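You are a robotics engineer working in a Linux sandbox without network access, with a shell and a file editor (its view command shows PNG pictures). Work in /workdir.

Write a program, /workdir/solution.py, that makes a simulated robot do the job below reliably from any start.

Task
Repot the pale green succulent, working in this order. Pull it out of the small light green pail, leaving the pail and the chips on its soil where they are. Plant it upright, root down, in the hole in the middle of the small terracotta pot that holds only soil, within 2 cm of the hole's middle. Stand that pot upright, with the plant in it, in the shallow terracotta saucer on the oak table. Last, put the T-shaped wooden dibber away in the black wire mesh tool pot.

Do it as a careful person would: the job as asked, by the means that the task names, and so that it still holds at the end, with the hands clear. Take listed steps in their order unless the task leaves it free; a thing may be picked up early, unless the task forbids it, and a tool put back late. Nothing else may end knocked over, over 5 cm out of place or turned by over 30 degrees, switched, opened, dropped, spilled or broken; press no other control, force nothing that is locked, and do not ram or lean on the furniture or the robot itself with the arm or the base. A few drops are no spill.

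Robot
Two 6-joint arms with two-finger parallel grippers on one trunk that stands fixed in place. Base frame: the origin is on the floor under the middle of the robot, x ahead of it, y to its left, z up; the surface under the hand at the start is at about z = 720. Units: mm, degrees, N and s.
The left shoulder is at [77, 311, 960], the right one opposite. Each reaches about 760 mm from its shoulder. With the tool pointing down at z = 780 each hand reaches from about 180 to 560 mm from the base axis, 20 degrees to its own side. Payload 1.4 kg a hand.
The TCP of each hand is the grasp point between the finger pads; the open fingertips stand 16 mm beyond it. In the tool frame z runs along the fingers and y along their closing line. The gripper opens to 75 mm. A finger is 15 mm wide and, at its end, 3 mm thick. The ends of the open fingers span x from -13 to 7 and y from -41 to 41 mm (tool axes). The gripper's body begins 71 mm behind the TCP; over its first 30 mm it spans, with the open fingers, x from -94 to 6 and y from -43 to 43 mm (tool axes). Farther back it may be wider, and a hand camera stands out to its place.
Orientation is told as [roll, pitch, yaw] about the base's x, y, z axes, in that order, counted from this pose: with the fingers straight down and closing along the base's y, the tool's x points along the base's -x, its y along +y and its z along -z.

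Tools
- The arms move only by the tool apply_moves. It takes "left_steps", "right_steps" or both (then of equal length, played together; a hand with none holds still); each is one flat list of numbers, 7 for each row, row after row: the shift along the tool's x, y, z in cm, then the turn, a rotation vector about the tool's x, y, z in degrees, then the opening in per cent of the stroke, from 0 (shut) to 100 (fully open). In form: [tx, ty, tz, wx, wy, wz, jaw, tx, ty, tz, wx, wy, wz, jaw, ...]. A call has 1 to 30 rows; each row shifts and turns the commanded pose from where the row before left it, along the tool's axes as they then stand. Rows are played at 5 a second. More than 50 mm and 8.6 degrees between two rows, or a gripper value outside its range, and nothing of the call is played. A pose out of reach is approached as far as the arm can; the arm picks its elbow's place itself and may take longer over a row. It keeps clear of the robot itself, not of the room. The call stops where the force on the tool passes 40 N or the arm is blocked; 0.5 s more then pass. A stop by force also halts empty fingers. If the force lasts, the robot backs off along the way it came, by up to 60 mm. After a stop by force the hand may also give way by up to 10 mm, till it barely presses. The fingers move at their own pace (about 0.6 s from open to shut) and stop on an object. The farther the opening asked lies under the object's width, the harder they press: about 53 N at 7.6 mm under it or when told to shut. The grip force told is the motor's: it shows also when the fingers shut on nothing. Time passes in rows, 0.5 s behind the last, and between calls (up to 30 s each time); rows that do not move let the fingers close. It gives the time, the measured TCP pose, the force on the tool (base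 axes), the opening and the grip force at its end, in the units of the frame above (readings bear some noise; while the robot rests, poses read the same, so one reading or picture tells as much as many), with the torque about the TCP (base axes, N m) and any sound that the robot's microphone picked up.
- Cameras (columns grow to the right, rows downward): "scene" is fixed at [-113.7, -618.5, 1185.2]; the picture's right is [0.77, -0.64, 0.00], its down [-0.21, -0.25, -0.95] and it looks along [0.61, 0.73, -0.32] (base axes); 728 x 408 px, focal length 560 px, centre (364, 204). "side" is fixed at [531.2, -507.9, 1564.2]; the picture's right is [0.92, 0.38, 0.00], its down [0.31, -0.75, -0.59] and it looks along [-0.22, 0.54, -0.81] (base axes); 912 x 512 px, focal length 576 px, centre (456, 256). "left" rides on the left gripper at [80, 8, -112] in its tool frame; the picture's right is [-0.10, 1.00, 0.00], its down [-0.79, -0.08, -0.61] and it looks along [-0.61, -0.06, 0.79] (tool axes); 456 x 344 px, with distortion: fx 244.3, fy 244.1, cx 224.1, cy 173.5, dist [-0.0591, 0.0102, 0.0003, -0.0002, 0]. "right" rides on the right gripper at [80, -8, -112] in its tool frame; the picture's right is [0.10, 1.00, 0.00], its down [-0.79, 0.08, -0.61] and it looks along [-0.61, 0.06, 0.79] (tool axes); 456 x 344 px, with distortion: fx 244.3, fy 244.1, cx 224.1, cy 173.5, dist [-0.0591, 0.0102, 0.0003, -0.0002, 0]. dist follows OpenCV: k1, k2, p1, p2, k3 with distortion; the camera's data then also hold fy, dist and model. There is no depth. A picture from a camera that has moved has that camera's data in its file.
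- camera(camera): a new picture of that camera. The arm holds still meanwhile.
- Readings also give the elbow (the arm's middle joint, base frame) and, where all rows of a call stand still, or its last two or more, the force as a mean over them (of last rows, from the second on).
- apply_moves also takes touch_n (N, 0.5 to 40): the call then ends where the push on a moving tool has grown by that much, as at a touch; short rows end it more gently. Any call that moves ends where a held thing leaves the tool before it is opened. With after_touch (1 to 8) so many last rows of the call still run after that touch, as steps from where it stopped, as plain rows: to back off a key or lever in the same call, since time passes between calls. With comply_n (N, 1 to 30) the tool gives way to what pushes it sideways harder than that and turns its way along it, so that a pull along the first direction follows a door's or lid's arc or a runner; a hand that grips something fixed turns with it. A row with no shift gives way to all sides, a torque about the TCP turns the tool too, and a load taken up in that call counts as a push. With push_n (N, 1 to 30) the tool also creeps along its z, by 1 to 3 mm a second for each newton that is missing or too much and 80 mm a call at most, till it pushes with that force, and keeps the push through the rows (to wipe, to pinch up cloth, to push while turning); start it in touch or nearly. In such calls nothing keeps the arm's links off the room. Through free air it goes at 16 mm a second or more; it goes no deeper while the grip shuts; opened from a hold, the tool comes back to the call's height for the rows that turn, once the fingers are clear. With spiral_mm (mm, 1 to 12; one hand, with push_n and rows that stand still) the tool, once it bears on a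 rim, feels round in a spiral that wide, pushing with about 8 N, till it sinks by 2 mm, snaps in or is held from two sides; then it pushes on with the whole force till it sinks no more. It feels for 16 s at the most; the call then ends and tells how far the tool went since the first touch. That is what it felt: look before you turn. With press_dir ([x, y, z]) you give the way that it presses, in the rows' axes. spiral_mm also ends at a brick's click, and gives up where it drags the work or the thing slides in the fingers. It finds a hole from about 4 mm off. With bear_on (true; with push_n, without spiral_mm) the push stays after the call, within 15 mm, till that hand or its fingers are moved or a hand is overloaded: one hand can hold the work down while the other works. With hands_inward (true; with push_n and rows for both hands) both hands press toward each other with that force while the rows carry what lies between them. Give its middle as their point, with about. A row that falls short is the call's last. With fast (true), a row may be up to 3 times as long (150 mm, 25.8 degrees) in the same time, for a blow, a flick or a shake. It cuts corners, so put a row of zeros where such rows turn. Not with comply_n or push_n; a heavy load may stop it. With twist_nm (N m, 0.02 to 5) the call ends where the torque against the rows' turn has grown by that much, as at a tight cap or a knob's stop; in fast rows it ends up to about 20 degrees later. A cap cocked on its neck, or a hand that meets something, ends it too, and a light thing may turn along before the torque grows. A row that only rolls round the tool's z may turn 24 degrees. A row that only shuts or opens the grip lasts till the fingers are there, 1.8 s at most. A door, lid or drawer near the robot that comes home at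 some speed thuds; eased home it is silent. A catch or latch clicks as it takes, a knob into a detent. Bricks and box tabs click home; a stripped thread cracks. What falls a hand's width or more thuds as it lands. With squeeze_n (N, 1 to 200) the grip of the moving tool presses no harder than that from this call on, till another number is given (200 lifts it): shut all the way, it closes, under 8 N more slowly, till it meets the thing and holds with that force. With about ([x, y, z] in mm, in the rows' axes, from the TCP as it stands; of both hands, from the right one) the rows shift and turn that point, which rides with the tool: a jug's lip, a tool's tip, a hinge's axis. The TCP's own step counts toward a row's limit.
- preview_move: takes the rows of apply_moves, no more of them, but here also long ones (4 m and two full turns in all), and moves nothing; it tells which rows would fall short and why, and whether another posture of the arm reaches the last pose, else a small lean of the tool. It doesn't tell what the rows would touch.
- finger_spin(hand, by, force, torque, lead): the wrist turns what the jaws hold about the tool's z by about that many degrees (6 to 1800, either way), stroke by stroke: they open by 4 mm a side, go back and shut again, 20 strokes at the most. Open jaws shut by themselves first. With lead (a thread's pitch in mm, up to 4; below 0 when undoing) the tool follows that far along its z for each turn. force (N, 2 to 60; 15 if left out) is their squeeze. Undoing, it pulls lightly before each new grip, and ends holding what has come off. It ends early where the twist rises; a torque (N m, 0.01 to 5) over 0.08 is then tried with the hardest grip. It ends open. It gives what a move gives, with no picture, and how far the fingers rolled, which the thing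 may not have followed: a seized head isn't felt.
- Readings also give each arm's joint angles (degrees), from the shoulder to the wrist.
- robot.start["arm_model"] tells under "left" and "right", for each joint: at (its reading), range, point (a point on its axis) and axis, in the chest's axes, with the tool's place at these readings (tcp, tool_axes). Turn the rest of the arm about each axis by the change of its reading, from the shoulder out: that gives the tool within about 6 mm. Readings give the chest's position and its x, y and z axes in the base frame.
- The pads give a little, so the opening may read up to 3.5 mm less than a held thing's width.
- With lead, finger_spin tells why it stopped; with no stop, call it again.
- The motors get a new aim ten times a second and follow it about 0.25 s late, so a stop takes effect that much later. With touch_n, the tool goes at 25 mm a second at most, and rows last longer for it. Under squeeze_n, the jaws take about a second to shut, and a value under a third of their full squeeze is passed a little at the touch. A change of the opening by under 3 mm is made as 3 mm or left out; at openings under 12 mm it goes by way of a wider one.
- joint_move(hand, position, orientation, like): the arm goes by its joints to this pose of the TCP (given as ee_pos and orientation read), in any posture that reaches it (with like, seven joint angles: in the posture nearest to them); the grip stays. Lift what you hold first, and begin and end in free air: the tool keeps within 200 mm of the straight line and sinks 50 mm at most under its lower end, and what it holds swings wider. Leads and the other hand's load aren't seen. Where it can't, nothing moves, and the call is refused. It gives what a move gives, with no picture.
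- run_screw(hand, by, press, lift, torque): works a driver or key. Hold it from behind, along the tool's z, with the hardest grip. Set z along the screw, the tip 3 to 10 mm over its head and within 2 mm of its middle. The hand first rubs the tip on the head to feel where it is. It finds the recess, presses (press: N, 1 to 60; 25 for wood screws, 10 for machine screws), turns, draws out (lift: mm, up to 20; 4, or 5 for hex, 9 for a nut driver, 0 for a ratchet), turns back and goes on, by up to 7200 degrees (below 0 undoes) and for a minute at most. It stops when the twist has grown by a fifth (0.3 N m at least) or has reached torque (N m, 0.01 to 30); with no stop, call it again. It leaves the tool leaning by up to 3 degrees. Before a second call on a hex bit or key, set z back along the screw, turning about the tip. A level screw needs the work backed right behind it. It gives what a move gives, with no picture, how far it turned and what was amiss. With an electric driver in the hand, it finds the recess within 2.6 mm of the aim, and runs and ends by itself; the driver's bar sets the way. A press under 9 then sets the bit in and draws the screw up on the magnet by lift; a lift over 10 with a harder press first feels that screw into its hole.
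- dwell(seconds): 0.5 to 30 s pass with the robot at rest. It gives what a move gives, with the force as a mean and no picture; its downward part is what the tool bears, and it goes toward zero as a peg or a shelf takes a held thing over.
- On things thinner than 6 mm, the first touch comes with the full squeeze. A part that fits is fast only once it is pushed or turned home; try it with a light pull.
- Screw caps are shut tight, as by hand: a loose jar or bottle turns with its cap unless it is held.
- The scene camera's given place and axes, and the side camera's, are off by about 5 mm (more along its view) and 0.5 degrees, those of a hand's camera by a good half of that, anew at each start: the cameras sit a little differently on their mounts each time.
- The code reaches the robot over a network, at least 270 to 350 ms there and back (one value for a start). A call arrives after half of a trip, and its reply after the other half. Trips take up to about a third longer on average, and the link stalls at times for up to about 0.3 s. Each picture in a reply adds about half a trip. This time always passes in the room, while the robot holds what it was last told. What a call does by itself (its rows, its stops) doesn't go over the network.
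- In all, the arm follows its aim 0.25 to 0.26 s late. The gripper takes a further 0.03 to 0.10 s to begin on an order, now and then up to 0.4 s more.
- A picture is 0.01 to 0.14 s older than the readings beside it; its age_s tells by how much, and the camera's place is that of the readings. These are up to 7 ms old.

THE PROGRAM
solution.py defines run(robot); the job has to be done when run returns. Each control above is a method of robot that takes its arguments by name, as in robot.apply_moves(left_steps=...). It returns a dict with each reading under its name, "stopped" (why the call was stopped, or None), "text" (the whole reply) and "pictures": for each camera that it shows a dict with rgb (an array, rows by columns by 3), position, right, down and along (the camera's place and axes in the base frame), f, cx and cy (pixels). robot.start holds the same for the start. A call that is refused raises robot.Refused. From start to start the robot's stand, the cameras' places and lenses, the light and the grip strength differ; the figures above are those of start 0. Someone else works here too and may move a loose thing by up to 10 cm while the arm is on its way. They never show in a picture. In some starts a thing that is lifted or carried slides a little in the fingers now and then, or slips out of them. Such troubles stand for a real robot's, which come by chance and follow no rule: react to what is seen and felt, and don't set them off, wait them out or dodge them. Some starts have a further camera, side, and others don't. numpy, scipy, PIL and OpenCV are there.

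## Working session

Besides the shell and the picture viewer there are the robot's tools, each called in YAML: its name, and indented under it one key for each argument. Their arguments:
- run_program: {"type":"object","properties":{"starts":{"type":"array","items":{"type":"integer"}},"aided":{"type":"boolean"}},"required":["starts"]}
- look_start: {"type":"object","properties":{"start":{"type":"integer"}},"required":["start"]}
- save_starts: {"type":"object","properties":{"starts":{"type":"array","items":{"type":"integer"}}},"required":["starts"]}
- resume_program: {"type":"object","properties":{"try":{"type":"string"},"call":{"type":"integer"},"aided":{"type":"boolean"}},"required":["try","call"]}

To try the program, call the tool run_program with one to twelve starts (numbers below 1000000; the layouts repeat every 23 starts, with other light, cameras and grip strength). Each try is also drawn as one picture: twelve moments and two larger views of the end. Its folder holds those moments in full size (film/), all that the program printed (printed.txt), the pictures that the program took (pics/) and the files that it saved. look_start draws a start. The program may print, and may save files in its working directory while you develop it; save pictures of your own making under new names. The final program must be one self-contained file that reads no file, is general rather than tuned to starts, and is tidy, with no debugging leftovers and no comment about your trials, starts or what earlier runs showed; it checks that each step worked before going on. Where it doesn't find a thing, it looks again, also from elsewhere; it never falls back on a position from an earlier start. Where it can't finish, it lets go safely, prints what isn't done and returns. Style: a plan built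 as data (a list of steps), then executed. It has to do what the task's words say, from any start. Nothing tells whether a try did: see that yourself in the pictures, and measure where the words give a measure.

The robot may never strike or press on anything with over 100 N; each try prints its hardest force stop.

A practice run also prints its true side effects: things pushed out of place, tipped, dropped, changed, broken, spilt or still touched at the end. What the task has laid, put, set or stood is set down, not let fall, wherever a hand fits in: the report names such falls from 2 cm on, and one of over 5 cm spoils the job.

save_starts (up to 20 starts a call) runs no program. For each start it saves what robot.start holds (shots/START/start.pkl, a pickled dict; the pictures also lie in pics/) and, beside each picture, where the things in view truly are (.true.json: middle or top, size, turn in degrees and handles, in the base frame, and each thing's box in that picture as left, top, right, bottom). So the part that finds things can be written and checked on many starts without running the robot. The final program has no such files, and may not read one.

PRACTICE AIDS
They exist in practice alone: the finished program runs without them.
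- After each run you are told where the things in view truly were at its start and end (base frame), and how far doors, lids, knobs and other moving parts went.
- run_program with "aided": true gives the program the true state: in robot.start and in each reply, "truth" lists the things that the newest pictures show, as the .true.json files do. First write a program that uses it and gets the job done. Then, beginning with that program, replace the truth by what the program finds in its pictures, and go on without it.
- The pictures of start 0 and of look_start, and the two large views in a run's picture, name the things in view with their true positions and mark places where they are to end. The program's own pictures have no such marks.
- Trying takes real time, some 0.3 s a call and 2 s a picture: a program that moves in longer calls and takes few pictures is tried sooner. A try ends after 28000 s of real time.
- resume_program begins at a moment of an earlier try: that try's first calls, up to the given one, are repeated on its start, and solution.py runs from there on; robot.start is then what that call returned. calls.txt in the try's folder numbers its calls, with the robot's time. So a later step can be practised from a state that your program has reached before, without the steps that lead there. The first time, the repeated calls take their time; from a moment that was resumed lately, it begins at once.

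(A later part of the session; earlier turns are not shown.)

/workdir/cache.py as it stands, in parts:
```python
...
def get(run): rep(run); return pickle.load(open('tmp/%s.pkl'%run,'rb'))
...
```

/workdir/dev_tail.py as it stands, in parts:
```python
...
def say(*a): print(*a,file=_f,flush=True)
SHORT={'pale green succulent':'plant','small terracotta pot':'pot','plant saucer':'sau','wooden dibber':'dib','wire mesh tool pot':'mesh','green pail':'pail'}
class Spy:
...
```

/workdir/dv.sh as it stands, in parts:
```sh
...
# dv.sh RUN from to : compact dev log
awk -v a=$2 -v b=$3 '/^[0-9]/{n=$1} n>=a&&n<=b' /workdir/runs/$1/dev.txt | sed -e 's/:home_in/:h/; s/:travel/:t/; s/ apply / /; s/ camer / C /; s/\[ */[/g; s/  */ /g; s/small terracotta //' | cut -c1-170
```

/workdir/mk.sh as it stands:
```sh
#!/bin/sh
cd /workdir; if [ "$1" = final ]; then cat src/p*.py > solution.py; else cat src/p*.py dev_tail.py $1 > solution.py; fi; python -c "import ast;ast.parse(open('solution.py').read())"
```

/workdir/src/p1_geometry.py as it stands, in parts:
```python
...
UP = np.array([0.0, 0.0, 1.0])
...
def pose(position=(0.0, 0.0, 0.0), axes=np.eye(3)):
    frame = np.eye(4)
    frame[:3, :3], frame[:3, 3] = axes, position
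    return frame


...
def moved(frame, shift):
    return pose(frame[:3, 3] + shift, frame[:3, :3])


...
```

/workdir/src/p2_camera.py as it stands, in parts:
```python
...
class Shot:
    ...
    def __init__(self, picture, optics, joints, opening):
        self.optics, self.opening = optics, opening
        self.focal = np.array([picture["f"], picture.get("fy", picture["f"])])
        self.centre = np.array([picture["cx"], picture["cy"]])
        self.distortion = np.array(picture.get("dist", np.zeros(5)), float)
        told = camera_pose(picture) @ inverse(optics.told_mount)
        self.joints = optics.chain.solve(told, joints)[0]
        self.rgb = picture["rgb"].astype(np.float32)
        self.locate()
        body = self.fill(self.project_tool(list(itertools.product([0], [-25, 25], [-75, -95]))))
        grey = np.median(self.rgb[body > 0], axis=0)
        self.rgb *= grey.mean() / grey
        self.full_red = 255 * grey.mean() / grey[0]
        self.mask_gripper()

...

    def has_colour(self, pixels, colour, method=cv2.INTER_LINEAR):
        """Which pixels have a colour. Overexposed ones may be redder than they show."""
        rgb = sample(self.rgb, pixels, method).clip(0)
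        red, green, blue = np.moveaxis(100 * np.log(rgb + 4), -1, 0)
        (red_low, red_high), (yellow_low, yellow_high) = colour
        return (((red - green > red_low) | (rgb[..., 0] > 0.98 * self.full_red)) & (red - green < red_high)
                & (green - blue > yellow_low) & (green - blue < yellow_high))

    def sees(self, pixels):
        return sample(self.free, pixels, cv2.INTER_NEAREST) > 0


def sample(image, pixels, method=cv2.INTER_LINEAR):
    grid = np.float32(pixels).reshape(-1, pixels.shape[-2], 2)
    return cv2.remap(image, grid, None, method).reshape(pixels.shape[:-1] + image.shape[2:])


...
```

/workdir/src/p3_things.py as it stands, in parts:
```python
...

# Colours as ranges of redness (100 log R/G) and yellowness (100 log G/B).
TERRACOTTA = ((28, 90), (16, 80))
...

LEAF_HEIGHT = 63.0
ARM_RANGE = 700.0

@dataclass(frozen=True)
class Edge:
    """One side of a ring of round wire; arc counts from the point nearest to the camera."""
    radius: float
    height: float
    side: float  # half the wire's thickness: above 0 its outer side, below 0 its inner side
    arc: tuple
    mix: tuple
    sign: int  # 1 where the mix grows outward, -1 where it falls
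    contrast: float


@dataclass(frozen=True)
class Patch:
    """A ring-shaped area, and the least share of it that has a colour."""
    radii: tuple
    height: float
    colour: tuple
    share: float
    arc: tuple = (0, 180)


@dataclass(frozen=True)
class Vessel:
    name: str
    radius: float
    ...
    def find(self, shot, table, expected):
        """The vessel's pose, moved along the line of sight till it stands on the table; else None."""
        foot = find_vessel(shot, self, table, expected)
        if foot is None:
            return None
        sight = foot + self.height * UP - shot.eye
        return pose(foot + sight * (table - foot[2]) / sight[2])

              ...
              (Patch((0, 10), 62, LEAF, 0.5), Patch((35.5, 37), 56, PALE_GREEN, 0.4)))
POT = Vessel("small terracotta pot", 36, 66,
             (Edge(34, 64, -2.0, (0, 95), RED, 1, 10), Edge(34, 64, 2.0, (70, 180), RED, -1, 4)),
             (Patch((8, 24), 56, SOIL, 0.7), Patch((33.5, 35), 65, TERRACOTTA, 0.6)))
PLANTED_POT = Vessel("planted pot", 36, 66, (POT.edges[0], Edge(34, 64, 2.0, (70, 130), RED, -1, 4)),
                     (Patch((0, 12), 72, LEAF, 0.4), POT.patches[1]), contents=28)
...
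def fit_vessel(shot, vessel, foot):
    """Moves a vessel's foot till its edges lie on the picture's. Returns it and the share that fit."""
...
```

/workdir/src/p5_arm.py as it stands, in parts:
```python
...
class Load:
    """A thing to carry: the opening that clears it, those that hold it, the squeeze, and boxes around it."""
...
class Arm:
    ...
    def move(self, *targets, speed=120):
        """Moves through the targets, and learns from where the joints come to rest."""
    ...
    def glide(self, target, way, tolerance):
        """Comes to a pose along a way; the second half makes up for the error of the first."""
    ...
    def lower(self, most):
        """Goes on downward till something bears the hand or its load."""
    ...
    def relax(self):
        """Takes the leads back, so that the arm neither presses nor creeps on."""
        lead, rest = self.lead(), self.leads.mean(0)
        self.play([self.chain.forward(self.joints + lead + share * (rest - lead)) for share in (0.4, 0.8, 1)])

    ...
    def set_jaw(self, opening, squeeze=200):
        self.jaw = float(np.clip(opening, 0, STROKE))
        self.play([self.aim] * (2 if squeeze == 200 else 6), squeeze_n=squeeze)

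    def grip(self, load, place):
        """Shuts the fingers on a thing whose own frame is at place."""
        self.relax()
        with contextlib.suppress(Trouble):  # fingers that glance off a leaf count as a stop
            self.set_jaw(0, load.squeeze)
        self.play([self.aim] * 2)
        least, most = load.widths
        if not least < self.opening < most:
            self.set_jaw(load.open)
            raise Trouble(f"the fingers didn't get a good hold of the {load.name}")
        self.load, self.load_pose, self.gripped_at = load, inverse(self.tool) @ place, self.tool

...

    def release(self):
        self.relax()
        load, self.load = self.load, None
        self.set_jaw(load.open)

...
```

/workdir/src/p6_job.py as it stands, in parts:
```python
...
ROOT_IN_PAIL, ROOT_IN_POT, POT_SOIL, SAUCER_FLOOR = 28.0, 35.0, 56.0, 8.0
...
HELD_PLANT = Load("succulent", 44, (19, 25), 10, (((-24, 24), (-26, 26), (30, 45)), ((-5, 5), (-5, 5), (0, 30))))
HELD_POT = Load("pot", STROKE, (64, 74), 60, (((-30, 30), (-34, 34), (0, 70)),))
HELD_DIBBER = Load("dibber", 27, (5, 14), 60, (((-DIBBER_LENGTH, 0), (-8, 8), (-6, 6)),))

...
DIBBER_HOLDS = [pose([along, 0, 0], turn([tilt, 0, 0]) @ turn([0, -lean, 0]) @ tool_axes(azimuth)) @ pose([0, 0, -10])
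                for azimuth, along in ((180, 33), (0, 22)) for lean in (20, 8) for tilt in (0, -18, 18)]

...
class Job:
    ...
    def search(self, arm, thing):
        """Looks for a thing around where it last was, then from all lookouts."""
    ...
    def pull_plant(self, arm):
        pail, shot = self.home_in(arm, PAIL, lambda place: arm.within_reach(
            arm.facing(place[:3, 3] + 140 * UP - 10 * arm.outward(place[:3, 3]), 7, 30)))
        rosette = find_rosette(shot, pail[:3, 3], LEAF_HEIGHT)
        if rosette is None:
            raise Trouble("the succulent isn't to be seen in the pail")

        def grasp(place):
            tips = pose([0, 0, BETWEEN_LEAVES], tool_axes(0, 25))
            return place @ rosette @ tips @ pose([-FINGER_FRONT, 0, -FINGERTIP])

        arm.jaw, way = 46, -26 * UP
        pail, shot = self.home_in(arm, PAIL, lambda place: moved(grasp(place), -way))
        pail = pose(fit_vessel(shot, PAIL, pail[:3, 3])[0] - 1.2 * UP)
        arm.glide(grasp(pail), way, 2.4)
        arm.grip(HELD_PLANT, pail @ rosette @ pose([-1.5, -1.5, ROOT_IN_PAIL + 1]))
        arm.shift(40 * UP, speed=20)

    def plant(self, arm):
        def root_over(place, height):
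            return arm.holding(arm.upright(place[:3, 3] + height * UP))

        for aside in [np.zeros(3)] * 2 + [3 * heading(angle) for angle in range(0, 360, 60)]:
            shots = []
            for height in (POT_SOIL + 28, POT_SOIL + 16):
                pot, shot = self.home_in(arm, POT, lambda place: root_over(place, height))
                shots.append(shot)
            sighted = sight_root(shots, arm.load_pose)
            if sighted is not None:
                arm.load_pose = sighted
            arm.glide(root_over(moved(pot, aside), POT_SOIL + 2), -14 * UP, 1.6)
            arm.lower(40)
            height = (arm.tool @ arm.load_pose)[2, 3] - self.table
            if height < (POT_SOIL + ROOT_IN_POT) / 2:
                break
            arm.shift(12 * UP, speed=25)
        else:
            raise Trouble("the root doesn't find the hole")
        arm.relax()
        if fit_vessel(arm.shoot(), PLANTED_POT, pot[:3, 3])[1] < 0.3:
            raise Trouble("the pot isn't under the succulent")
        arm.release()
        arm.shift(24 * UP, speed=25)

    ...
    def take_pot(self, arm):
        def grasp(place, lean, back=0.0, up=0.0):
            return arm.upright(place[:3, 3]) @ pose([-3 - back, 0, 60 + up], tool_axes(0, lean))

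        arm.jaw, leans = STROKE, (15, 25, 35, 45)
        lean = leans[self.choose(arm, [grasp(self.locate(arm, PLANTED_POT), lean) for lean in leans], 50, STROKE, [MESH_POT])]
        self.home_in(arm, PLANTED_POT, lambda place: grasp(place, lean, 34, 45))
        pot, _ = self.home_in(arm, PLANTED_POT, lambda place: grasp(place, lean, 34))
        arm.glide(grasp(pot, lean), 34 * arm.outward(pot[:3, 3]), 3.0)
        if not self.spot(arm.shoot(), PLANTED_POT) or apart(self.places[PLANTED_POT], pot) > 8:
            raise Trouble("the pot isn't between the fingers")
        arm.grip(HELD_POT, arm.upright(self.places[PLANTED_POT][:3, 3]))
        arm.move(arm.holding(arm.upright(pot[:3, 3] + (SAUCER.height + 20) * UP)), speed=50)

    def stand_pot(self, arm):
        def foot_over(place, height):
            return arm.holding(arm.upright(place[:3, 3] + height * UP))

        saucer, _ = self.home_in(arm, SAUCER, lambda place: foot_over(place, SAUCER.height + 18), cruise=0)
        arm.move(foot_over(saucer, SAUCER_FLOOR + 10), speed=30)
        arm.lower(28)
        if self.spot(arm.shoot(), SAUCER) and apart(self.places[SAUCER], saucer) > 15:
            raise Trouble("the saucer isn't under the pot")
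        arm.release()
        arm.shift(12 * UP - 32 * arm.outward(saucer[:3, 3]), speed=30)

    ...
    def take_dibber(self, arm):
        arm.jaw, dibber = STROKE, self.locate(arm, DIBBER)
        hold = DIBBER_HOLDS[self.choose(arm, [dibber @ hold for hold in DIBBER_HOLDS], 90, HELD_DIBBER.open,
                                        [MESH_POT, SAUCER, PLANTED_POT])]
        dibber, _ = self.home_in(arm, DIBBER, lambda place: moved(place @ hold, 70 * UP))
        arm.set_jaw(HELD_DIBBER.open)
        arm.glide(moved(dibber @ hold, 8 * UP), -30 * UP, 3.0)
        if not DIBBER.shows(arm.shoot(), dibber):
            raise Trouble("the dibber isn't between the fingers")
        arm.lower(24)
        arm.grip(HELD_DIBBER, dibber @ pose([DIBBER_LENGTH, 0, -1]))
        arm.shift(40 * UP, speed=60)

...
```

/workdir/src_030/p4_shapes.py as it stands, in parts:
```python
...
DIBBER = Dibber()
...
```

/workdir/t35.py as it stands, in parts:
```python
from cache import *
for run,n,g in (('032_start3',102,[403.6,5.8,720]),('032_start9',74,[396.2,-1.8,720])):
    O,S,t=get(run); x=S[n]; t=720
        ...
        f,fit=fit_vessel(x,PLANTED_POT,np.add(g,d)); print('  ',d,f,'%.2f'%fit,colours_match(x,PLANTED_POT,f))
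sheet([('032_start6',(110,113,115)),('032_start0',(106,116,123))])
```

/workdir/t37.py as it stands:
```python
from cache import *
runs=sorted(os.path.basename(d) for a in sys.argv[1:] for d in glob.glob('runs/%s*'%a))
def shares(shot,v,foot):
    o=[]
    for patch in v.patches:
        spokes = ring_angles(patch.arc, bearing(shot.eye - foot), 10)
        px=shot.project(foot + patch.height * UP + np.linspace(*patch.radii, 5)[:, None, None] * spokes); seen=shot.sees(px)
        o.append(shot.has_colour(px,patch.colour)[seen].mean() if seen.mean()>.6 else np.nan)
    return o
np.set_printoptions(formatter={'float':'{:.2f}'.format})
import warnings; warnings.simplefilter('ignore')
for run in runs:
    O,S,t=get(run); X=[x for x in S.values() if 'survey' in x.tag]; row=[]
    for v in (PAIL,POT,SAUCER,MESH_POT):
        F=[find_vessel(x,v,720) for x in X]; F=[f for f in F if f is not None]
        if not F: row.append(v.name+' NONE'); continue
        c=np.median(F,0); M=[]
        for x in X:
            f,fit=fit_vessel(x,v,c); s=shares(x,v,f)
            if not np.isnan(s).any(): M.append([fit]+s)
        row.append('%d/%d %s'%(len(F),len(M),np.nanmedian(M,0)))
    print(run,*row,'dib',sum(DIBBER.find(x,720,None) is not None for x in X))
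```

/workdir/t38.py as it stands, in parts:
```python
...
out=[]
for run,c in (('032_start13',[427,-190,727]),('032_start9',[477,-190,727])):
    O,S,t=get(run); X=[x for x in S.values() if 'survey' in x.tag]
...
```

View /workdir/tmp/m1.png

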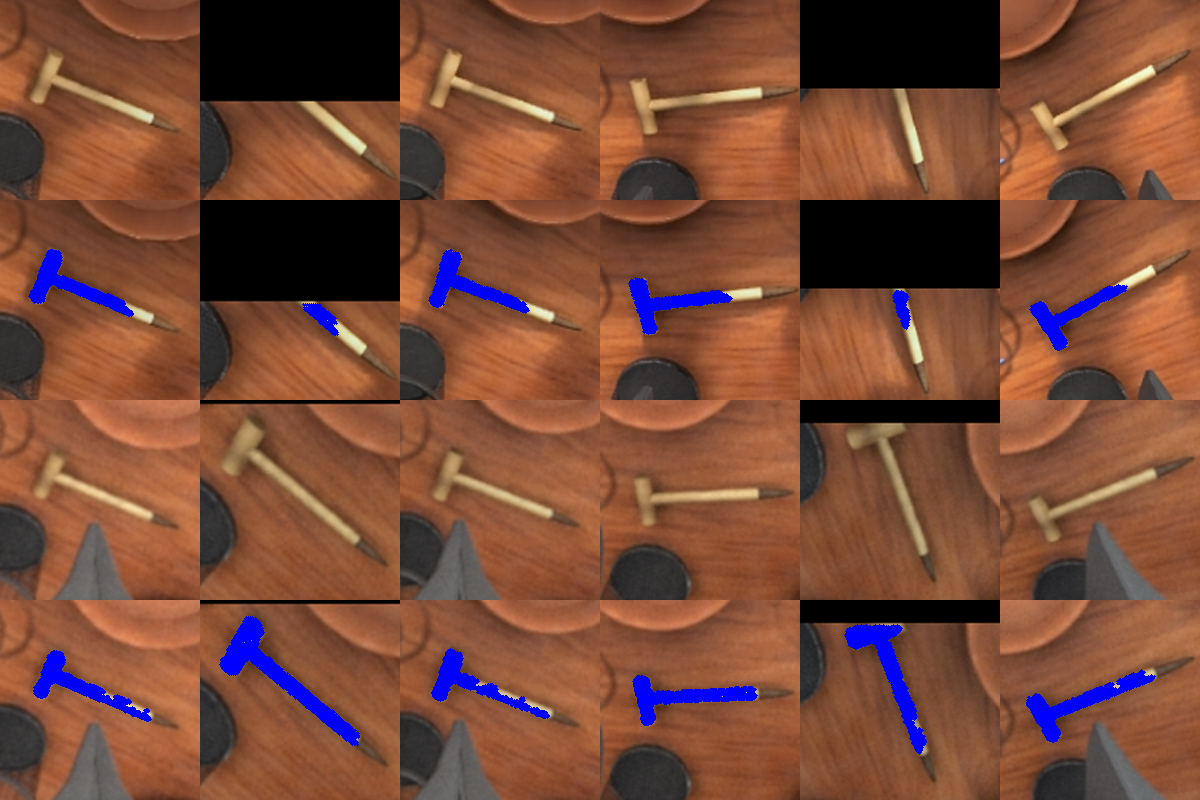

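```bash
cd /workdir && python - <<'E'
def sub(f,a,b):
    s=open(f).read(); assert s.count(a)==1,(f,a,s.count(a)); open(f,'w').write(s.replace(a,b))
f='src/p2_camera.py'
sub(f,'''        self.full_red = 255 * grey.mean() / grey[0]
''','')
s=open(f).read(); i=s.index('    def has_colour'); j=s.index('    def sees(')
s=s[:i]+'''    def has_colour(self, pixels, colour, method=cv2.INTER_LINEAR):
        return colour.matches(sample(self.rgb, pixels, method).clip(0))

'''+s[j:]; open(f,'w').write(s)
f='src/p3_things.py'
s=open(f).read(); i=s.index('# Colours as ranges'); j=s.index('LEAF_HEIGHT')
s=s[:i]+'''
@dataclass(frozen=True)
class Colour:
    """Ranges of redness (100 log R/G) and yellowness (100 log G/B). A light colour bleaches in glare."""
    redness: tuple
    yellowness: tuple
    light: bool = False

    def matches(self, rgb):
        red, green, blue = np.moveaxis(100 * np.log(rgb + 4), -1, 0)
        glare = self.light * np.clip((rgb[..., 1] - 160) / 70, 0, 1)
        (red_low, red_high), (yellow_low, yellow_high) = self.redness, self.yellowness
        return ((red - green > red_low - glare * max(red_low + 12, 0)) & (red - green < red_high)
                & (green - blue > yellow_low - glare * (yellow_low - 8)) & (green - blue < yellow_high))


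TERRACOTTA = Colour((28, 90), (16, 80), light=True)
PALE_GREEN = Colour((-25, 15), (18, 55), light=True)
PALE_WOOD = Colour((5, 36), (28, 70), light=True)
SOIL = Colour((10, 33), (4, 29))
BLACK = Colour((-10, 16), (-10, 12))
LEAF = Colour((-45, 2), (30, 110))
ROSETTE = Colour((-45, 8), (28, 120))

'''+s[j:]; open(f,'w').write(s)
sub(f,"    colour: tuple\n","    colour: Colour\n")
sub(f,"TERRACOTTA, 0.6)))\nPLANTED","TERRACOTTA, 0.45)))\nPLANTED")

f='src/p5_arm.py'
sub(f,'''        """Shuts the fingers on a thing whose own frame is at place."""
        self.relax()
''','''        """Shuts the fingers on a thing whose own frame is at place."""
''')
sub(f,'''    def release(self):
        self.relax()
''','''    def release(self):
''')
f='src/p6_job.py'
sub(f,'''        arm.grip(HELD_PLANT, pail @ rosette @ pose([-1.5, -1.5, ROOT_IN_PAIL + 1]))''','''        arm.relax()
        arm.grip(HELD_PLANT, pail @ rosette @ pose([-2.0, 0.8, ROOT_IN_PAIL - 1]))''')
sub(f,'''            arm.glide(root_over(moved(pot, aside), POT_SOIL + 2), -14 * UP, 1.6)
            arm.lower(40)
            height = (arm.tool @ arm.load_pose)[2, 3] - self.table
''','''            pot = pose(fit_vessel(shot, POT, pot[:3, 3])[0])
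            arm.glide(root_over(moved(pot, aside), POT_SOIL + 2), -14 * UP, 1.6)
            arm.lower(40)
            height = (arm.tool @ arm.load_pose - pot)[2, 3]
''')
sub(f,'''        arm.grip(HELD_POT,''','''        arm.relax()
        arm.grip(HELD_POT,''')
sub(f,'''        arm.lower(28)
''','''        arm.lower(28)
        arm.relax()
''')
sub(f,'''            arm.lower(40)
            arm.release()''','''            arm.lower(40)
            arm.relax()
            arm.release()''')
sub(f,"for tilt in (0, -18, 18)]","for tilt in (0, -8, 8, -16, 16)]")
sub(f,'Load("dibber", 27, (5, 14), 60,','Load("dibber", 25, (6, 14), 45,')
sub(f,"for hold in DIBBER_HOLDS], 90,","for hold in DIBBER_HOLDS], 105,")
sub(f,'''moved(place @ hold, 70 * UP))
        arm.set_jaw(HELD_DIBBER.open)
        arm.glide(moved(dibber @ hold, 8 * UP), -30 * UP, 3.0)
''','''moved(place @ hold, 105 * UP))
        arm.set_jaw(HELD_DIBBER.open)
        arm.move(moved(dibber @ hold, 45 * UP), speed=60)
        arm.glide(moved(dibber @ hold, 8 * UP), -30 * UP, 3.5)
''')
E
rm tmp/03*.pkl; python cache.py 030 031 032; python t37.py 032; python - <<'E'
from cache import *
for run in ('032_start0','032_start6','032_start7','032_start14','031_start1','031_start6'):
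    O,S,t=get(run)
    print(run,[(x.n,(lambda p:None if p is None else (p[:2,3]-x.T['wooden dibber']['centre'][:2]+63*p[:2,0]).round().tolist())(DIBBER.find(x,720,None))) for x in S.values() if x.tag.startswith('take_dibber:home') and 'wooden dibber' in x.T][:7])
for run,n,g in (('032_start3',102,[400,3,720]),('032_start9',74,[396.2,-1.8,720])):
    O,S,t=get(run); print(PLANTED_POT.find(S[n],720,pose(g))[:3,3])
E
./dv.sh 032_start3 28 100 | grep "_g l\|glide to\|TROU" | cut -c1-70 | head -32
```

```text
032_start0 8/10 [0.85 1.00 0.84] 10/10 [1.00 0.99 1.00] 10/7 [0.85 1.00] 8/8 [0.76 1.00] dib 7
032_start12 10/10 [0.74 0.98 0.84] 11/10 [1.00 0.98 0.99] 9/5 [0.78 1.00] 8/8 [0.75 1.00] dib 7
032_start13 8/8 [0.64 0.99 0.83] 10/9 [0.98 0.95 0.92] 9/3 [0.78 1.00] 7/6 [0.88 1.00] dib 5
032_start14 10/10 [0.78 1.00 0.86] 11/9 [1.00 0.99 1.00] 8/5 [0.79 1.00] 8/6 [0.93 1.00] dib 7
032_start3 6/8 [0.71 0.99 0.79] 10/10 [1.00 0.97 0.98] 10/7 [0.84 1.00] 9/9 [0.75 1.00] dib 6
032_start6 8/8 [0.80 1.00 0.82] 10/10 [1.00 0.98 1.00] 10/7 [0.88 1.00] 10/9 [0.75 1.00] dib 6
032_start7 10/10 [0.78 1.00 0.83] 11/9 [1.00 0.98 1.00] 7/4 [0.78 1.00] 8/8 [0.86 1.00] dib 7
032_start9 7/7 [0.78 1.00 0.81] 10/9 [1.00 0.98 1.00] 10/8 [0.83 1.00] 9/9 [0.84 1.00] dib 8
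032_start0 [(98, [-2.0, 1.0]), (116, [-3.0, 4.0]), (119, [-3.0, 3.0])]
032_start6 [(100, [0.0, -1.0]), (113, None), (115, [-4.0, 1.0]), (117, [-6.0, -3.0]), (119, [-5.0, 1.0]), (121, [-6.0, 0.0]), (123, [-4.0, 1.0])]
032_start7 [(95, [-3.0, 2.0])]
032_start14 [(119, [-3.0, 0.0]), (133, [-3.0, 2.0]), (135, [-7.0, 2.0]), (137, [-3.0, 2.0])]
031_start1 [(84, [1.0, 1.0])]
031_start6 [(90, [-0.0, -0.0])]
[399.9   3.8 720.0]
[402.1  -0.2 720.0]
 glide to [538.4 197.7 795.8]
32 pull_plant:_g l t65 [539.2 197.7 808.9] w45.8 f[-1 0 2]
33 pull_plant:_g l t67 [537.8 198. 796.2] w45.8 f[0 0 2]
 glide to [398.4 -8.1 824.6]
42 plant:_g l t88 [396.2 -6.7 829.2] w22.0 f[-3 3 0]
43 plant:_g l t89 [400. -9.8 826.8] w22.0 f[-6 3 0]
44 plant:_g l t91 [397.5 -6.7 836.4] w22.0 f[1 1 -2]
45 plant:_g l t93 [397.8 -7.1 829.8] w22.0 f[1 0 1]
46 plant:_g l t94 [398. -7.5 826.2] w22.0 f[0 1 3]
47 plant:_g l t96 [398. -8.6 838.2] w22.0 f[-1 0 -2]
48 plant:_g l t98 [396.8 -7.9 829. ] w22.0 f[0 0 2]
49 plant:_g l t100 [398.2 -7.9 826.5] w22.0 f[-3 2 2]
50 plant:_g l t101 [398.5 -8.4 840.8] w22.0 f[3 -2 -2]
51 plant:_g l t104 [397. -7.3 830.8] w22.0 f[0 0 1]
52 plant:_g l t105 [397.8 -7.7 826.4] w22.0 f[-3 1 3]
53 plant:_g l t107 [398.2 -8.6 839.1] w22.0 f[-1 0 -2]
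 TROUBLE the left hand doesn't get to its place
 glide to [401.3 -6.7 824.6]
59 plant:_g l t116 [399.9 -5.6 831.4] w22.0 f[-3 2 1]
60 plant:_g l t118 [402.3 -7. 826.1] w22.0 f[-6 4 1]
61 plant:_g l t120 [401.1 -8.1 839.8] w22.0 f[1 -1 -1]
62 plant:_g l t121 [401.1 -6.1 830.2] w22.0 f[0 -1 2]
63 plant:_g l t123 [401.8 -6.6 826.3] w22.0 f[3 -4 3]
64 plant:_g l t125 [400.7 -5.5 838.1] w22.0 f[0 0 -2]
65 plant:_g l t127 [400.3 -6.7 830.4] w22.0 f[-2 0 1]
66 plant:_g l t128 [401.4 -6.9 825.9] w22.0 f[0 -1 3]
 glide to [398.5 -7.5 827.4]
74 plant:_g l t140 [397.9 -7.3 834.5] w22.0 f[1 -1 2]
75 plant:_g l t141 [400.1 -8.8 829.5] w22.0 f[0 0 1]
76 plant:_g l t143 [398.3 -7.9 841.9] w22.0 f[0 2 -2]
77 plant:_g l t145 [397.9 -7.1 832.3] w22.0 f[-1 1 1]
78 plant:_g l t147 [397. -7.1 827.6] w22.0 f[-4 3 1]
```

```bash
cd /workdir && sed -i 's/root_over(moved(pot, aside), POT_SOIL + 2), -14 \* UP/root_over(moved(pot, aside), POT_SOIL + 3), -13 * UP/' src/p6_job.py && ./mk.sh && cat > sm.py <<'E'
# summary of dev logs: python sm.py 033
import sys,glob,re
for d in sorted(glob.glob('/workdir/runs/%s_*'%sys.argv[1]),key=lambda d:int(d.split('start')[1])):
    L=open(d+'/dev.txt').read().split('\n'); n=0; ev=[]; w={}; g={}
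    for l in L:
        m=re.match(r'(\d+) (\S+)',l)
        if m:
            n=int(m[1]); tag=m[2]
            if tag.endswith(':grip'): w[tag[:9]]=re.search(r' w([\d.]+)',l)[1]
            if tag.endswith(':_g'): g[tag[:9]]=g.get(tag[:9],0)+1
            if 'STOP' in l: ev.append('%d STOP %s'%(n,l.split('): ')[-1][:25]))
            if 'thud' in l: ev.append('%d thud'%n)
        elif 'TROUBLE' in l: ev.append('%d %s'%(n,l[11:60]))
        elif l.startswith('   root'): ev.append('root'+re.sub(r'array|[(),]','',l[7:]).split(']')[0].replace('  ',' ')+']')
        elif 'None' in l or 'False' in l: ev.append('%d%s'%(n,l[2:].replace('spot ','').replace('small terracotta ','')))
        elif 'choose' in l: ev.append('c'+l.split()[1])
    print(d.split('_')[-1],n,'w',*w.values(),'glides',*g.values(),'|','; '.join(e for e in ev if not re.match(r'2[78] .*None',e))[:600])
E
```

```text
(no output)
```

run_program:
  starts: [0,3,6,9,12,13,14,15,16,17]
  aided: true

```text
start 0: the program ran to its end; ended at 322 s after 147 calls; force stops 0; side effects: none; picture: runs/033_start0/film.png
truly, at the start (base frame, mm): green pail middle [550.0, 200.0, 752.0], turned -90.0 degrees; pale green succulent middle [547.0, 200.0, 773.0], turned -90.0 degrees; planting hole in the small terracotta pot top [400.0, 0.0, 749.0], turned -90.0 degrees; small terracotta pot middle [400.0, 0.0, 753.0], turned -90.0 degrees; plant saucer middle [340.0, -160.0, 734.0], turned -90.0 degrees; wooden dibber middle [480.0, -127.0, 726.0], turned -90.0 degrees; wire mesh tool pot middle [570.0, -200.0, 769.0], turned -90.0 degrees; white planted pot middle [527.0, 108.0, 784.0], turned -90.0 degrees; round terracotta planter middle [623.0, 17.0, 795.0], turned -90.0 degrees
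truly, at the end (base frame, mm): green pail middle [548.0, 199.0, 752.0], turned -89.0 degrees; pale green succulent middle [334.0, -167.0, 789.0], turned -144.0 degrees; planting hole in the small terracotta pot top [334.0, -163.0, 757.0], turned -98.0 degrees; small terracotta pot middle [334.0, -163.0, 761.0], turned -98.0 degrees; plant saucer middle [340.0, -160.0, 734.0], turned -90.0 degrees; wooden dibber middle [573.0, -194.0, 781.0], turned 8.0 degrees; wire mesh tool pot middle [570.0, -200.0, 769.0], turned -90.0 degrees; leaf brush middle [495.0, -360.0, 725.0], turned -87.0 degrees; bare-root green succulent middle [547.0, -399.0, 727.0], turned -85.0 degrees; coir tuft middle [563.0, 223.0, 771.0], turned 177.0 degrees; white planted pot middle [527.0, 108.0, 784.0], turned -90.0 degrees; red-edged succulent middle [636.0, 203.0, 809.0], turned -90.0 degrees
Setback: the pot has slipped out of the fingers.
The job is done.

start 3: the program ran to its end; ended at 262 s after 115 calls; force stops 0; side effects: bark was pushed out of place; picture: runs/033_start3/film.png
truly, at the start (base frame, mm): green pail middle [550.0, 200.0, 752.0], turned -90.0 degrees; pale green succulent middle [547.0, 200.0, 773.0], turned -90.0 degrees; planting hole in the small terracotta pot top [400.0, 0.0, 749.0], turned -90.0 degrees; small terracotta pot middle [400.0, 0.0, 753.0], turned -90.0 degrees; plant saucer middle [340.0, -160.0, 734.0], turned -90.0 degrees; wooden dibber middle [480.0, -127.0, 726.0], turned -90.0 degrees; wire mesh tool pot middle [570.0, -200.0, 769.0], turned -90.0 degrees; white planted pot middle [527.0, 108.0, 784.0], turned -90.0 degrees
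truly, at the end (base frame, mm): green pail middle [547.0, 200.0, 752.0], turned -89.0 degrees; pale green succulent middle [330.0, -168.0, 788.0], turned -165.0 degrees; planting hole in the small terracotta pot top [331.0, -164.0, 757.0], turned -107.0 degrees; small terracotta pot middle [331.0, -164.0, 761.0], turned -107.0 degrees; plant saucer middle [340.0, -160.0, 734.0], turned -90.0 degrees; wooden dibber middle [575.0, -200.0, 781.0], turned 3.0 degrees; wire mesh tool pot middle [570.0, -200.0, 769.0], turned -90.0 degrees; leaf brush middle [495.0, -360.0, 725.0], turned -87.0 degrees; bare-root green succulent middle [547.0, -399.0, 727.0], turned -85.0 degrees; coir tuft middle [562.0, 224.0, 771.0], turned 174.0 degrees; white planted pot middle [527.0, 108.0, 784.0], turned -90.0 degrees; red-edged succulent middle [636.0, 203.0, 809.0], turned -90.0 degrees
The job is done.

start 6: the program ran to its end; ended at 242 s after 106 calls; force stops 0; side effects: none; picture: runs/033_start6/film.png
truly, at the start (base frame, mm): green pail middle [550.0, 200.0, 752.0], turned -90.0 degrees; pale green succulent middle [547.0, 200.0, 773.0], turned -90.0 degrees; planting hole in the small terracotta pot top [400.0, 0.0, 749.0], turned -90.0 degrees; small terracotta pot middle [400.0, 0.0, 753.0], turned -90.0 degrees; plant saucer middle [340.0, -160.0, 734.0], turned -90.0 degrees; wooden dibber middle [480.0, -127.0, 726.0], turned -90.0 degrees; wire mesh tool pot middle [570.0, -200.0, 769.0], turned -90.0 degrees; white planted pot middle [527.0, 108.0, 784.0], turned -90.0 degrees; round terracotta planter middle [623.0, 17.0, 795.0], turned -90.0 degrees
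truly, at the end (base frame, mm): green pail middle [548.0, 199.0, 752.0], turned -91.0 degrees; pale green succulent middle [333.0, -167.0, 788.0], turned -171.0 degrees; planting hole in the small terracotta pot top [334.0, -163.0, 757.0], turned -106.0 degrees; small terracotta pot middle [334.0, -163.0, 761.0], turned -106.0 degrees; plant saucer middle [340.0, -160.0, 734.0], turned -90.0 degrees; wooden dibber middle [574.0, -196.0, 781.0], turned 10.0 degrees; wire mesh tool pot middle [570.0, -200.0, 769.0], turned -90.0 degrees; leaf brush middle [495.0, -360.0, 725.0], turned -87.0 degrees; bare-root green succulent middle [547.0, -399.0, 727.0], turned -85.0 degrees; white planted pot middle [527.0, 108.0, 784.0], turned -90.0 degrees; red-edged succulent middle [636.0, 203.0, 809.0], turned -90.0 degrees
The job is done.

start 9: the program ran to its end; ended at 255 s after 121 calls; force stops 0; side effects: none; picture: runs/033_start9/film.png
truly, at the start (base frame, mm): green pail middle [550.0, 200.0, 752.0], turned -90.0 degrees; pale green succulent middle [547.0, 199.0, 773.0], turned -90.0 degrees; planting hole in the small terracotta pot top [400.0, 0.0, 749.0], turned -90.0 degrees; small terracotta pot middle [400.0, 0.0, 753.0], turned -90.0 degrees; plant saucer middle [340.0, -160.0, 734.0], turned -90.0 degrees; wooden dibber middle [480.0, -127.0, 726.0], turned -90.0 degrees; wire mesh tool pot middle [570.0, -200.0, 769.0], turned -90.0 degrees; white planted pot middle [527.0, 108.0, 784.0], turned -90.0 degrees; round terracotta planter middle [624.0, 17.0, 795.0], turned -90.0 degrees
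truly, at the end (base frame, mm): green pail middle [548.0, 199.0, 752.0], turned -89.0 degrees; pale green succulent middle [331.0, -168.0, 788.0], turned -161.0 degrees; planting hole in the small terracotta pot top [331.0, -163.0, 757.0], turned -104.0 degrees; small terracotta pot middle [331.0, -163.0, 761.0], turned -104.0 degrees; plant saucer middle [340.0, -160.0, 734.0], turned -90.0 degrees; wooden dibber middle [574.0, -199.0, 781.0], turned 7.0 degrees; wire mesh tool pot middle [570.0, -200.0, 769.0], turned -90.0 degrees; leaf brush middle [495.0, -360.0, 725.0], turned -87.0 degrees; bare-root green succulent middle [546.0, -399.0, 727.0], turned -85.0 degrees; coir tuft middle [563.0, 224.0, 771.0], turned 174.0 degrees; white planted pot middle [527.0, 108.0, 784.0], turned -90.0 degrees; red-edged succulent middle [636.0, 203.0, 809.0], turned -90.0 degrees
The job is done.

start 12: the program ran to its end; ended at 246 s after 110 calls; force stops 0; side effects: none; picture: runs/033_start12/film.png
truly, at the start (base frame, mm): green pail middle [500.0, 150.0, 752.0], turned -90.0 degrees; pale green succulent middle [497.0, 149.0, 773.0], turned -90.0 degrees; planting hole in the small terracotta pot top [350.0, -50.0, 749.0], turned -90.0 degrees; small terracotta pot middle [350.0, -50.0, 753.0], turned -90.0 degrees; plant saucer middle [290.0, -210.0, 734.0], turned -90.0 degrees; wooden dibber middle [430.0, -177.0, 726.0], turned -90.0 degrees; wire mesh tool pot middle [520.0, -250.0, 769.0], turned -90.0 degrees; white planted pot middle [477.0, 58.0, 784.0], turned -90.0 degrees; round terracotta planter middle [573.0, -33.0, 795.0], turned -90.0 degrees; lime succulent middle [639.0, 567.0, 893.0], turned -90.0 degrees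; dry leaf middle [589.0, -160.0, 722.0], turned -54.0 degrees; black glazed pot middle [640.0, 570.0, 866.0], turned -90.0 degrees; leaf brush middle [445.0, -410.0, 725.0], turned -87.0 degrees; bare-root green succulent middle [496.0, -449.0, 727.0], turned -85.0 degrees
truly, at the end (base frame, mm): green pail middle [498.0, 149.0, 752.0], turned -85.0 degrees; pale green succulent middle [280.0, -216.0, 788.0], turned 180.0 degrees; planting hole in the small terracotta pot top [281.0, -212.0, 757.0], turned -108.0 degrees; small terracotta pot middle [281.0, -212.0, 761.0], turned -108.0 degrees; plant saucer middle [290.0, -210.0, 734.0], turned -90.0 degrees; wooden dibber middle [525.0, -251.0, 781.0], turned 2.0 degrees; wire mesh tool pot middle [520.0, -250.0, 769.0], turned -90.0 degrees; leaf brush middle [445.0, -410.0, 725.0], turned -87.0 degrees; bare-root green succulent middle [496.0, -449.0, 727.0], turned -85.0 degrees; red-edged succulent middle [586.0, 153.0, 809.0], turned -90.0 degrees; leaf cutting middle [479.0, -550.0, 723.0], turned -73.0 degrees; white planted pot middle [477.0, 58.0, 784.0], turned -90.0 degrees; frilled terracotta pot middle [591.0, 152.0, 767.0], turned -90.0 degrees; bare-root red-tipped succulent middle [591.0, -468.0, 729.0], turned 59.0 degrees; lime succulent middle [639.0, 567.0, 893.0], turned -90.0 degrees; leaf cutting middle [514.0, -586.0, 723.0], turned 7.0 degrees
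The job is done.

start 13: the program ran to its end; ended at 240 s after 109 calls; force stops 0; side effects: none; picture: runs/033_start13/film.png
truly, at the start (base frame, mm): green pail middle [500.0, 200.0, 752.0], turned -90.0 degrees; pale green succulent middle [497.0, 199.0, 773.0], turned -90.0 degrees; planting hole in the small terracotta pot top [350.0, 0.0, 749.0], turned -90.0 degrees; small terracotta pot middle [350.0, 0.0, 753.0], turned -90.0 degrees; plant saucer middle [290.0, -160.0, 734.0], turned -90.0 degrees; wooden dibber middle [430.0, -127.0, 726.0], turned -90.0 degrees; wire mesh tool pot middle [520.0, -200.0, 769.0], turned -90.0 degrees; white planted pot middle [477.0, 108.0, 784.0], turned -90.0 degrees; lime succulent middle [639.0, 617.0, 893.0], turned -90.0 degrees; black glazed pot middle [640.0, 620.0, 866.0], turned -90.0 degrees; round terracotta planter middle [574.0, 17.0, 795.0], turned -90.0 degrees
truly, at the end (base frame, mm): green pail middle [499.0, 199.0, 752.0], turned -89.0 degrees; pale green succulent middle [282.0, -165.0, 788.0], turned -174.0 degrees; planting hole in the small terracotta pot top [283.0, -161.0, 757.0], turned -102.0 degrees; small terracotta pot middle [283.0, -161.0, 761.0], turned -102.0 degrees; plant saucer middle [290.0, -160.0, 734.0], turned -90.0 degrees; wooden dibber middle [524.0, -199.0, 781.0], turned 7.0 degrees; wire mesh tool pot middle [520.0, -200.0, 769.0], turned -90.0 degrees; leaf brush middle [445.0, -360.0, 725.0], turned -87.0 degrees; bare-root green succulent middle [496.0, -399.0, 727.0], turned -85.0 degrees; red-edged succulent middle [586.0, 203.0, 809.0], turned -90.0 degrees; white planted pot middle [477.0, 108.0, 784.0], turned -90.0 degrees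; frilled terracotta pot middle [591.0, 202.0, 767.0], turned -90.0 degrees; bare-root red-tipped succulent middle [591.0, -418.0, 729.0], turned 59.0 degrees; pebble middle [637.0, 207.0, 800.0], turned -165.0 degrees; bark chip middle [628.0, 176.0, 799.0], turned 155.0 degrees; pebble middle [635.0, 183.0, 800.0], turned 175.0 degrees
The job is done.

start 14: the program ran to its end; ended at 238 s after 110 calls; force stops 0; side effects: none; picture: runs/033_start14/film.png
truly, at the start (base frame, mm): green pail middle [500.0, 150.0, 752.0], turned -90.0 degrees; pale green succulent middle [497.0, 149.0, 773.0], turned -90.0 degrees; planting hole in the small terracotta pot top [350.0, -50.0, 749.0], turned -90.0 degrees; small terracotta pot middle [350.0, -50.0, 753.0], turned -90.0 degrees; plant saucer middle [290.0, -210.0, 734.0], turned -90.0 degrees; wooden dibber middle [430.0, -177.0, 726.0], turned -90.0 degrees; wire mesh tool pot middle [520.0, -250.0, 769.0], turned -90.0 degrees; white planted pot middle [477.0, 58.0, 784.0], turned -90.0 degrees; round terracotta planter middle [573.0, -33.0, 795.0], turned -90.0 degrees; lime succulent middle [639.0, 567.0, 893.0], turned -90.0 degrees; dry leaf middle [589.0, -160.0, 722.0], turned -54.0 degrees; black glazed pot middle [640.0, 570.0, 866.0], turned -90.0 degrees; pebble middle [551.0, 180.0, 801.0], turned -119.0 degrees; leaf brush middle [445.0, -410.0, 725.0], turned -87.0 degrees; red-edged succulent middle [586.0, 153.0, 809.0], turned -90.0 degrees
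truly, at the end (base frame, mm): green pail middle [498.0, 149.0, 752.0], turned -88.0 degrees; pale green succulent middle [279.0, -215.0, 788.0], turned 176.0 degrees; planting hole in the small terracotta pot top [280.0, -212.0, 757.0], turned -110.0 degrees; small terracotta pot middle [280.0, -212.0, 761.0], turned -110.0 degrees; plant saucer middle [290.0, -210.0, 734.0], turned -90.0 degrees; wooden dibber middle [525.0, -251.0, 781.0], turned 1.0 degrees; wire mesh tool pot middle [521.0, -250.0, 769.0], turned -90.0 degrees; leaf brush middle [445.0, -410.0, 725.0], turned -87.0 degrees; bare-root green succulent middle [496.0, -449.0, 727.0], turned -85.0 degrees; pebble middle [551.0, 180.0, 801.0], turned -119.0 degrees; red-edged succulent middle [586.0, 153.0, 809.0], turned -90.0 degrees; leaf cutting middle [479.0, -550.0, 723.0], turned -73.0 degrees; white planted pot middle [477.0, 58.0, 784.0], turned -90.0 degrees; frilled terracotta pot middle [591.0, 152.0, 767.0], turned -90.0 degrees; bare-root red-tipped succulent middle [591.0, -468.0, 729.0], turned 59.0 degrees; lime succulent middle [639.0, 567.0, 893.0], turned -90.0 degrees
The job is done.

start 15: the program ran to its end; ended at 367 s after 180 calls; force stops 0; side effects: none; picture: runs/033_start15/film.png
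truly, at the start (base frame, mm): green pail middle [500.0, 200.0, 752.0], turned -90.0 degrees; pale green succulent middle [497.0, 199.0, 773.0], turned -90.0 degrees; planting hole in the small terracotta pot top [350.0, 0.0, 749.0], turned -90.0 degrees; small terracotta pot middle [350.0, 0.0, 753.0], turned -90.0 degrees; plant saucer middle [290.0, -160.0, 734.0], turned -90.0 degrees; wooden dibber middle [430.0, -127.0, 726.0], turned -90.0 degrees; wire mesh tool pot middle [520.0, -200.0, 769.0], turned -90.0 degrees; white planted pot middle [477.0, 108.0, 784.0], turned -90.0 degrees; round terracotta planter middle [574.0, 17.0, 795.0], turned -90.0 degrees; coir tuft middle [515.0, 224.0, 771.0], turned 173.0 degrees; lime succulent middle [639.0, 617.0, 893.0], turned -90.0 degrees; black glazed pot middle [640.0, 620.0, 866.0], turned -90.0 degrees; dry leaf middle [589.0, -110.0, 722.0], turned -54.0 degrees; leaf brush middle [445.0, -360.0, 725.0], turned -87.0 degrees
truly, at the end (base frame, mm): green pail middle [499.0, 199.0, 752.0], turned -88.0 degrees; pale green succulent middle [347.0, -4.0, 791.0], turned -155.0 degrees; planting hole in the small terracotta pot top [350.0, 0.0, 749.0], turned -90.0 degrees; small terracotta pot middle [350.0, 0.0, 753.0], turned -90.0 degrees; plant saucer middle [290.0, -160.0, 734.0], turned -90.0 degrees; wooden dibber middle [430.0, -127.0, 726.0], turned -90.0 degrees; wire mesh tool pot middle [520.0, -200.0, 769.0], turned -90.0 degrees; bark chip middle [477.0, 218.0, 771.0], turned -91.0 degrees; bark chip middle [472.0, 197.0, 771.0], turned -97.0 degrees; leaf brush middle [445.0, -360.0, 725.0], turned -87.0 degrees; bark chip middle [493.0, 226.0, 771.0], turned -62.0 degrees; bark chip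 middle [501.0, 228.0, 771.0], turned -131.0 degrees; withered leaf middle [482.0, 172.0, 771.0], turned 157.0 degrees; coir tuft middle [514.0, 223.0, 771.0], turned 176.0 degrees; bare-root green succulent middle [496.0, -399.0, 727.0], turned -85.0 degrees; pebble middle [551.0, 230.0, 801.0], turned -119.0 degrees
Setback: the left hand doesn't get to its place.
Setback: the left hand doesn't get to its place.
Setback: the small terracotta pot can't be made out from close by.
Setback: the small terracotta pot can't be made out from close by.
Setback: the small terracotta pot can't be made out from close by.
Setback: the succulent has slipped out of the fingers.
Setback: the succulent isn't to be seen in the pail.
Setback: the succulent isn't to be seen in the pail.
Not done: move the succulent from the pail into the small pot; stand the pot in the saucer; put the dibber into the mesh pot.

start 16: the program ran to its end; ended at 248 s after 109 calls; force stops 0; side effects: none; picture: runs/033_start16/film.png
truly, at the start (base frame, mm): green pail middle [500.0, 150.0, 752.0], turned -90.0 degrees; pale green succulent middle [497.0, 149.0, 773.0], turned -90.0 degrees; planting hole in the small terracotta pot top [350.0, -50.0, 749.0], turned -90.0 degrees; small terracotta pot middle [350.0, -50.0, 753.0], turned -90.0 degrees; plant saucer middle [290.0, -210.0, 734.0], turned -90.0 degrees; wooden dibber middle [430.0, -177.0, 726.0], turned -90.0 degrees; wire mesh tool pot middle [520.0, -250.0, 769.0], turned -90.0 degrees; white planted pot middle [477.0, 58.0, 784.0], turned -90.0 degrees; lime succulent middle [639.0, 567.0, 893.0], turned -90.0 degrees; round terracotta planter middle [573.0, -33.0, 795.0], turned -90.0 degrees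; leaf brush middle [445.0, -410.0, 725.0], turned -87.0 degrees; black glazed pot middle [640.0, 570.0, 866.0], turned -90.0 degrees; dry leaf middle [589.0, -160.0, 722.0], turned -54.0 degrees; bare-root green succulent middle [496.0, -449.0, 727.0], turned -85.0 degrees
truly, at the end (base frame, mm): green pail middle [498.0, 150.0, 752.0], turned -85.0 degrees; pale green succulent middle [283.0, -214.0, 788.0], turned -170.0 degrees; planting hole in the small terracotta pot top [284.0, -210.0, 757.0], turned -97.0 degrees; small terracotta pot middle [284.0, -210.0, 761.0], turned -97.0 degrees; plant saucer middle [290.0, -210.0, 734.0], turned -90.0 degrees; wooden dibber middle [525.0, -251.0, 781.0], turned 4.0 degrees; wire mesh tool pot middle [520.0, -250.0, 769.0], turned -90.0 degrees; leaf brush middle [445.0, -410.0, 725.0], turned -87.0 degrees; bare-root green succulent middle [496.0, -449.0, 727.0], turned -85.0 degrees; red-edged succulent middle [586.0, 153.0, 809.0], turned -90.0 degrees; leaf cutting middle [479.0, -550.0, 723.0], turned -73.0 degrees; white planted pot middle [477.0, 58.0, 784.0], turned -90.0 degrees; bare-root red-tipped succulent middle [591.0, -468.0, 729.0], turned 59.0 degrees; frilled terracotta pot middle [591.0, 152.0, 767.0], turned -90.0 degrees; leaf cutting middle [514.0, -586.0, 723.0], turned 7.0 degrees; lime succulent middle [639.0, 567.0, 893.0], turned -90.0 degrees
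The job is done.

start 17: the program ran to its end; ended at 250 s after 110 calls; force stops 0; side effects: none; picture: runs/033_start17/film.png
truly, at the start (base frame, mm): green pail middle [500.0, 200.0, 752.0], turned -90.0 degrees; pale green succulent middle [497.0, 199.0, 773.0], turned -90.0 degrees; planting hole in the small terracotta pot top [350.0, 0.0, 749.0], turned -90.0 degrees; small terracotta pot middle [350.0, 0.0, 753.0], turned -90.0 degrees; plant saucer middle [290.0, -160.0, 734.0], turned -90.0 degrees; wooden dibber middle [430.0, -127.0, 726.0], turned -90.0 degrees; wire mesh tool pot middle [520.0, -200.0, 769.0], turned -90.0 degrees; leaf brush middle [445.0, -360.0, 725.0], turned -87.0 degrees; round terracotta planter middle [574.0, 17.0, 795.0], turned -90.0 degrees; white planted pot middle [477.0, 108.0, 784.0], turned -90.0 degrees; dry leaf middle [589.0, -110.0, 722.0], turned -54.0 degrees; bare-root green succulent middle [496.0, -399.0, 727.0], turned -85.0 degrees; lime succulent middle [639.0, 617.0, 893.0], turned -90.0 degrees; coir tuft middle [515.0, 224.0, 771.0], turned 173.0 degrees; pebble middle [551.0, 230.0, 801.0], turned -119.0 degrees; black glazed pot middle [640.0, 620.0, 866.0], turned -90.0 degrees
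truly, at the end (base frame, mm): green pail middle [497.0, 200.0, 752.0], turned -88.0 degrees; pale green succulent middle [283.0, -168.0, 788.0], turned -175.0 degrees; planting hole in the small terracotta pot top [284.0, -164.0, 757.0], turned -105.0 degrees; small terracotta pot middle [284.0, -164.0, 761.0], turned -105.0 degrees; plant saucer middle [290.0, -160.0, 734.0], turned -90.0 degrees; wooden dibber middle [522.0, -192.0, 781.0], turned 14.0 degrees; wire mesh tool pot middle [520.0, -200.0, 769.0], turned -90.0 degrees; leaf brush middle [445.0, -360.0, 725.0], turned -87.0 degrees; coir tuft middle [512.0, 224.0, 771.0], turned 174.0 degrees; pebble middle [551.0, 230.0, 801.0], turned -119.0 degrees; bare-root green succulent middle [496.0, -399.0, 727.0], turned -85.0 degrees; pebble middle [584.0, 249.0, 800.0], turned -168.0 degrees; pebble middle [557.0, 171.0, 800.0], turned -43.0 degrees; red-edged succulent middle [586.0, 203.0, 809.0], turned -90.0 degrees; leaf cutting middle [479.0, -500.0, 723.0], turned -73.0 degrees; white planted pot middle [477.0, 108.0, 784.0], turned -90.0 degrees
The job is done.
```

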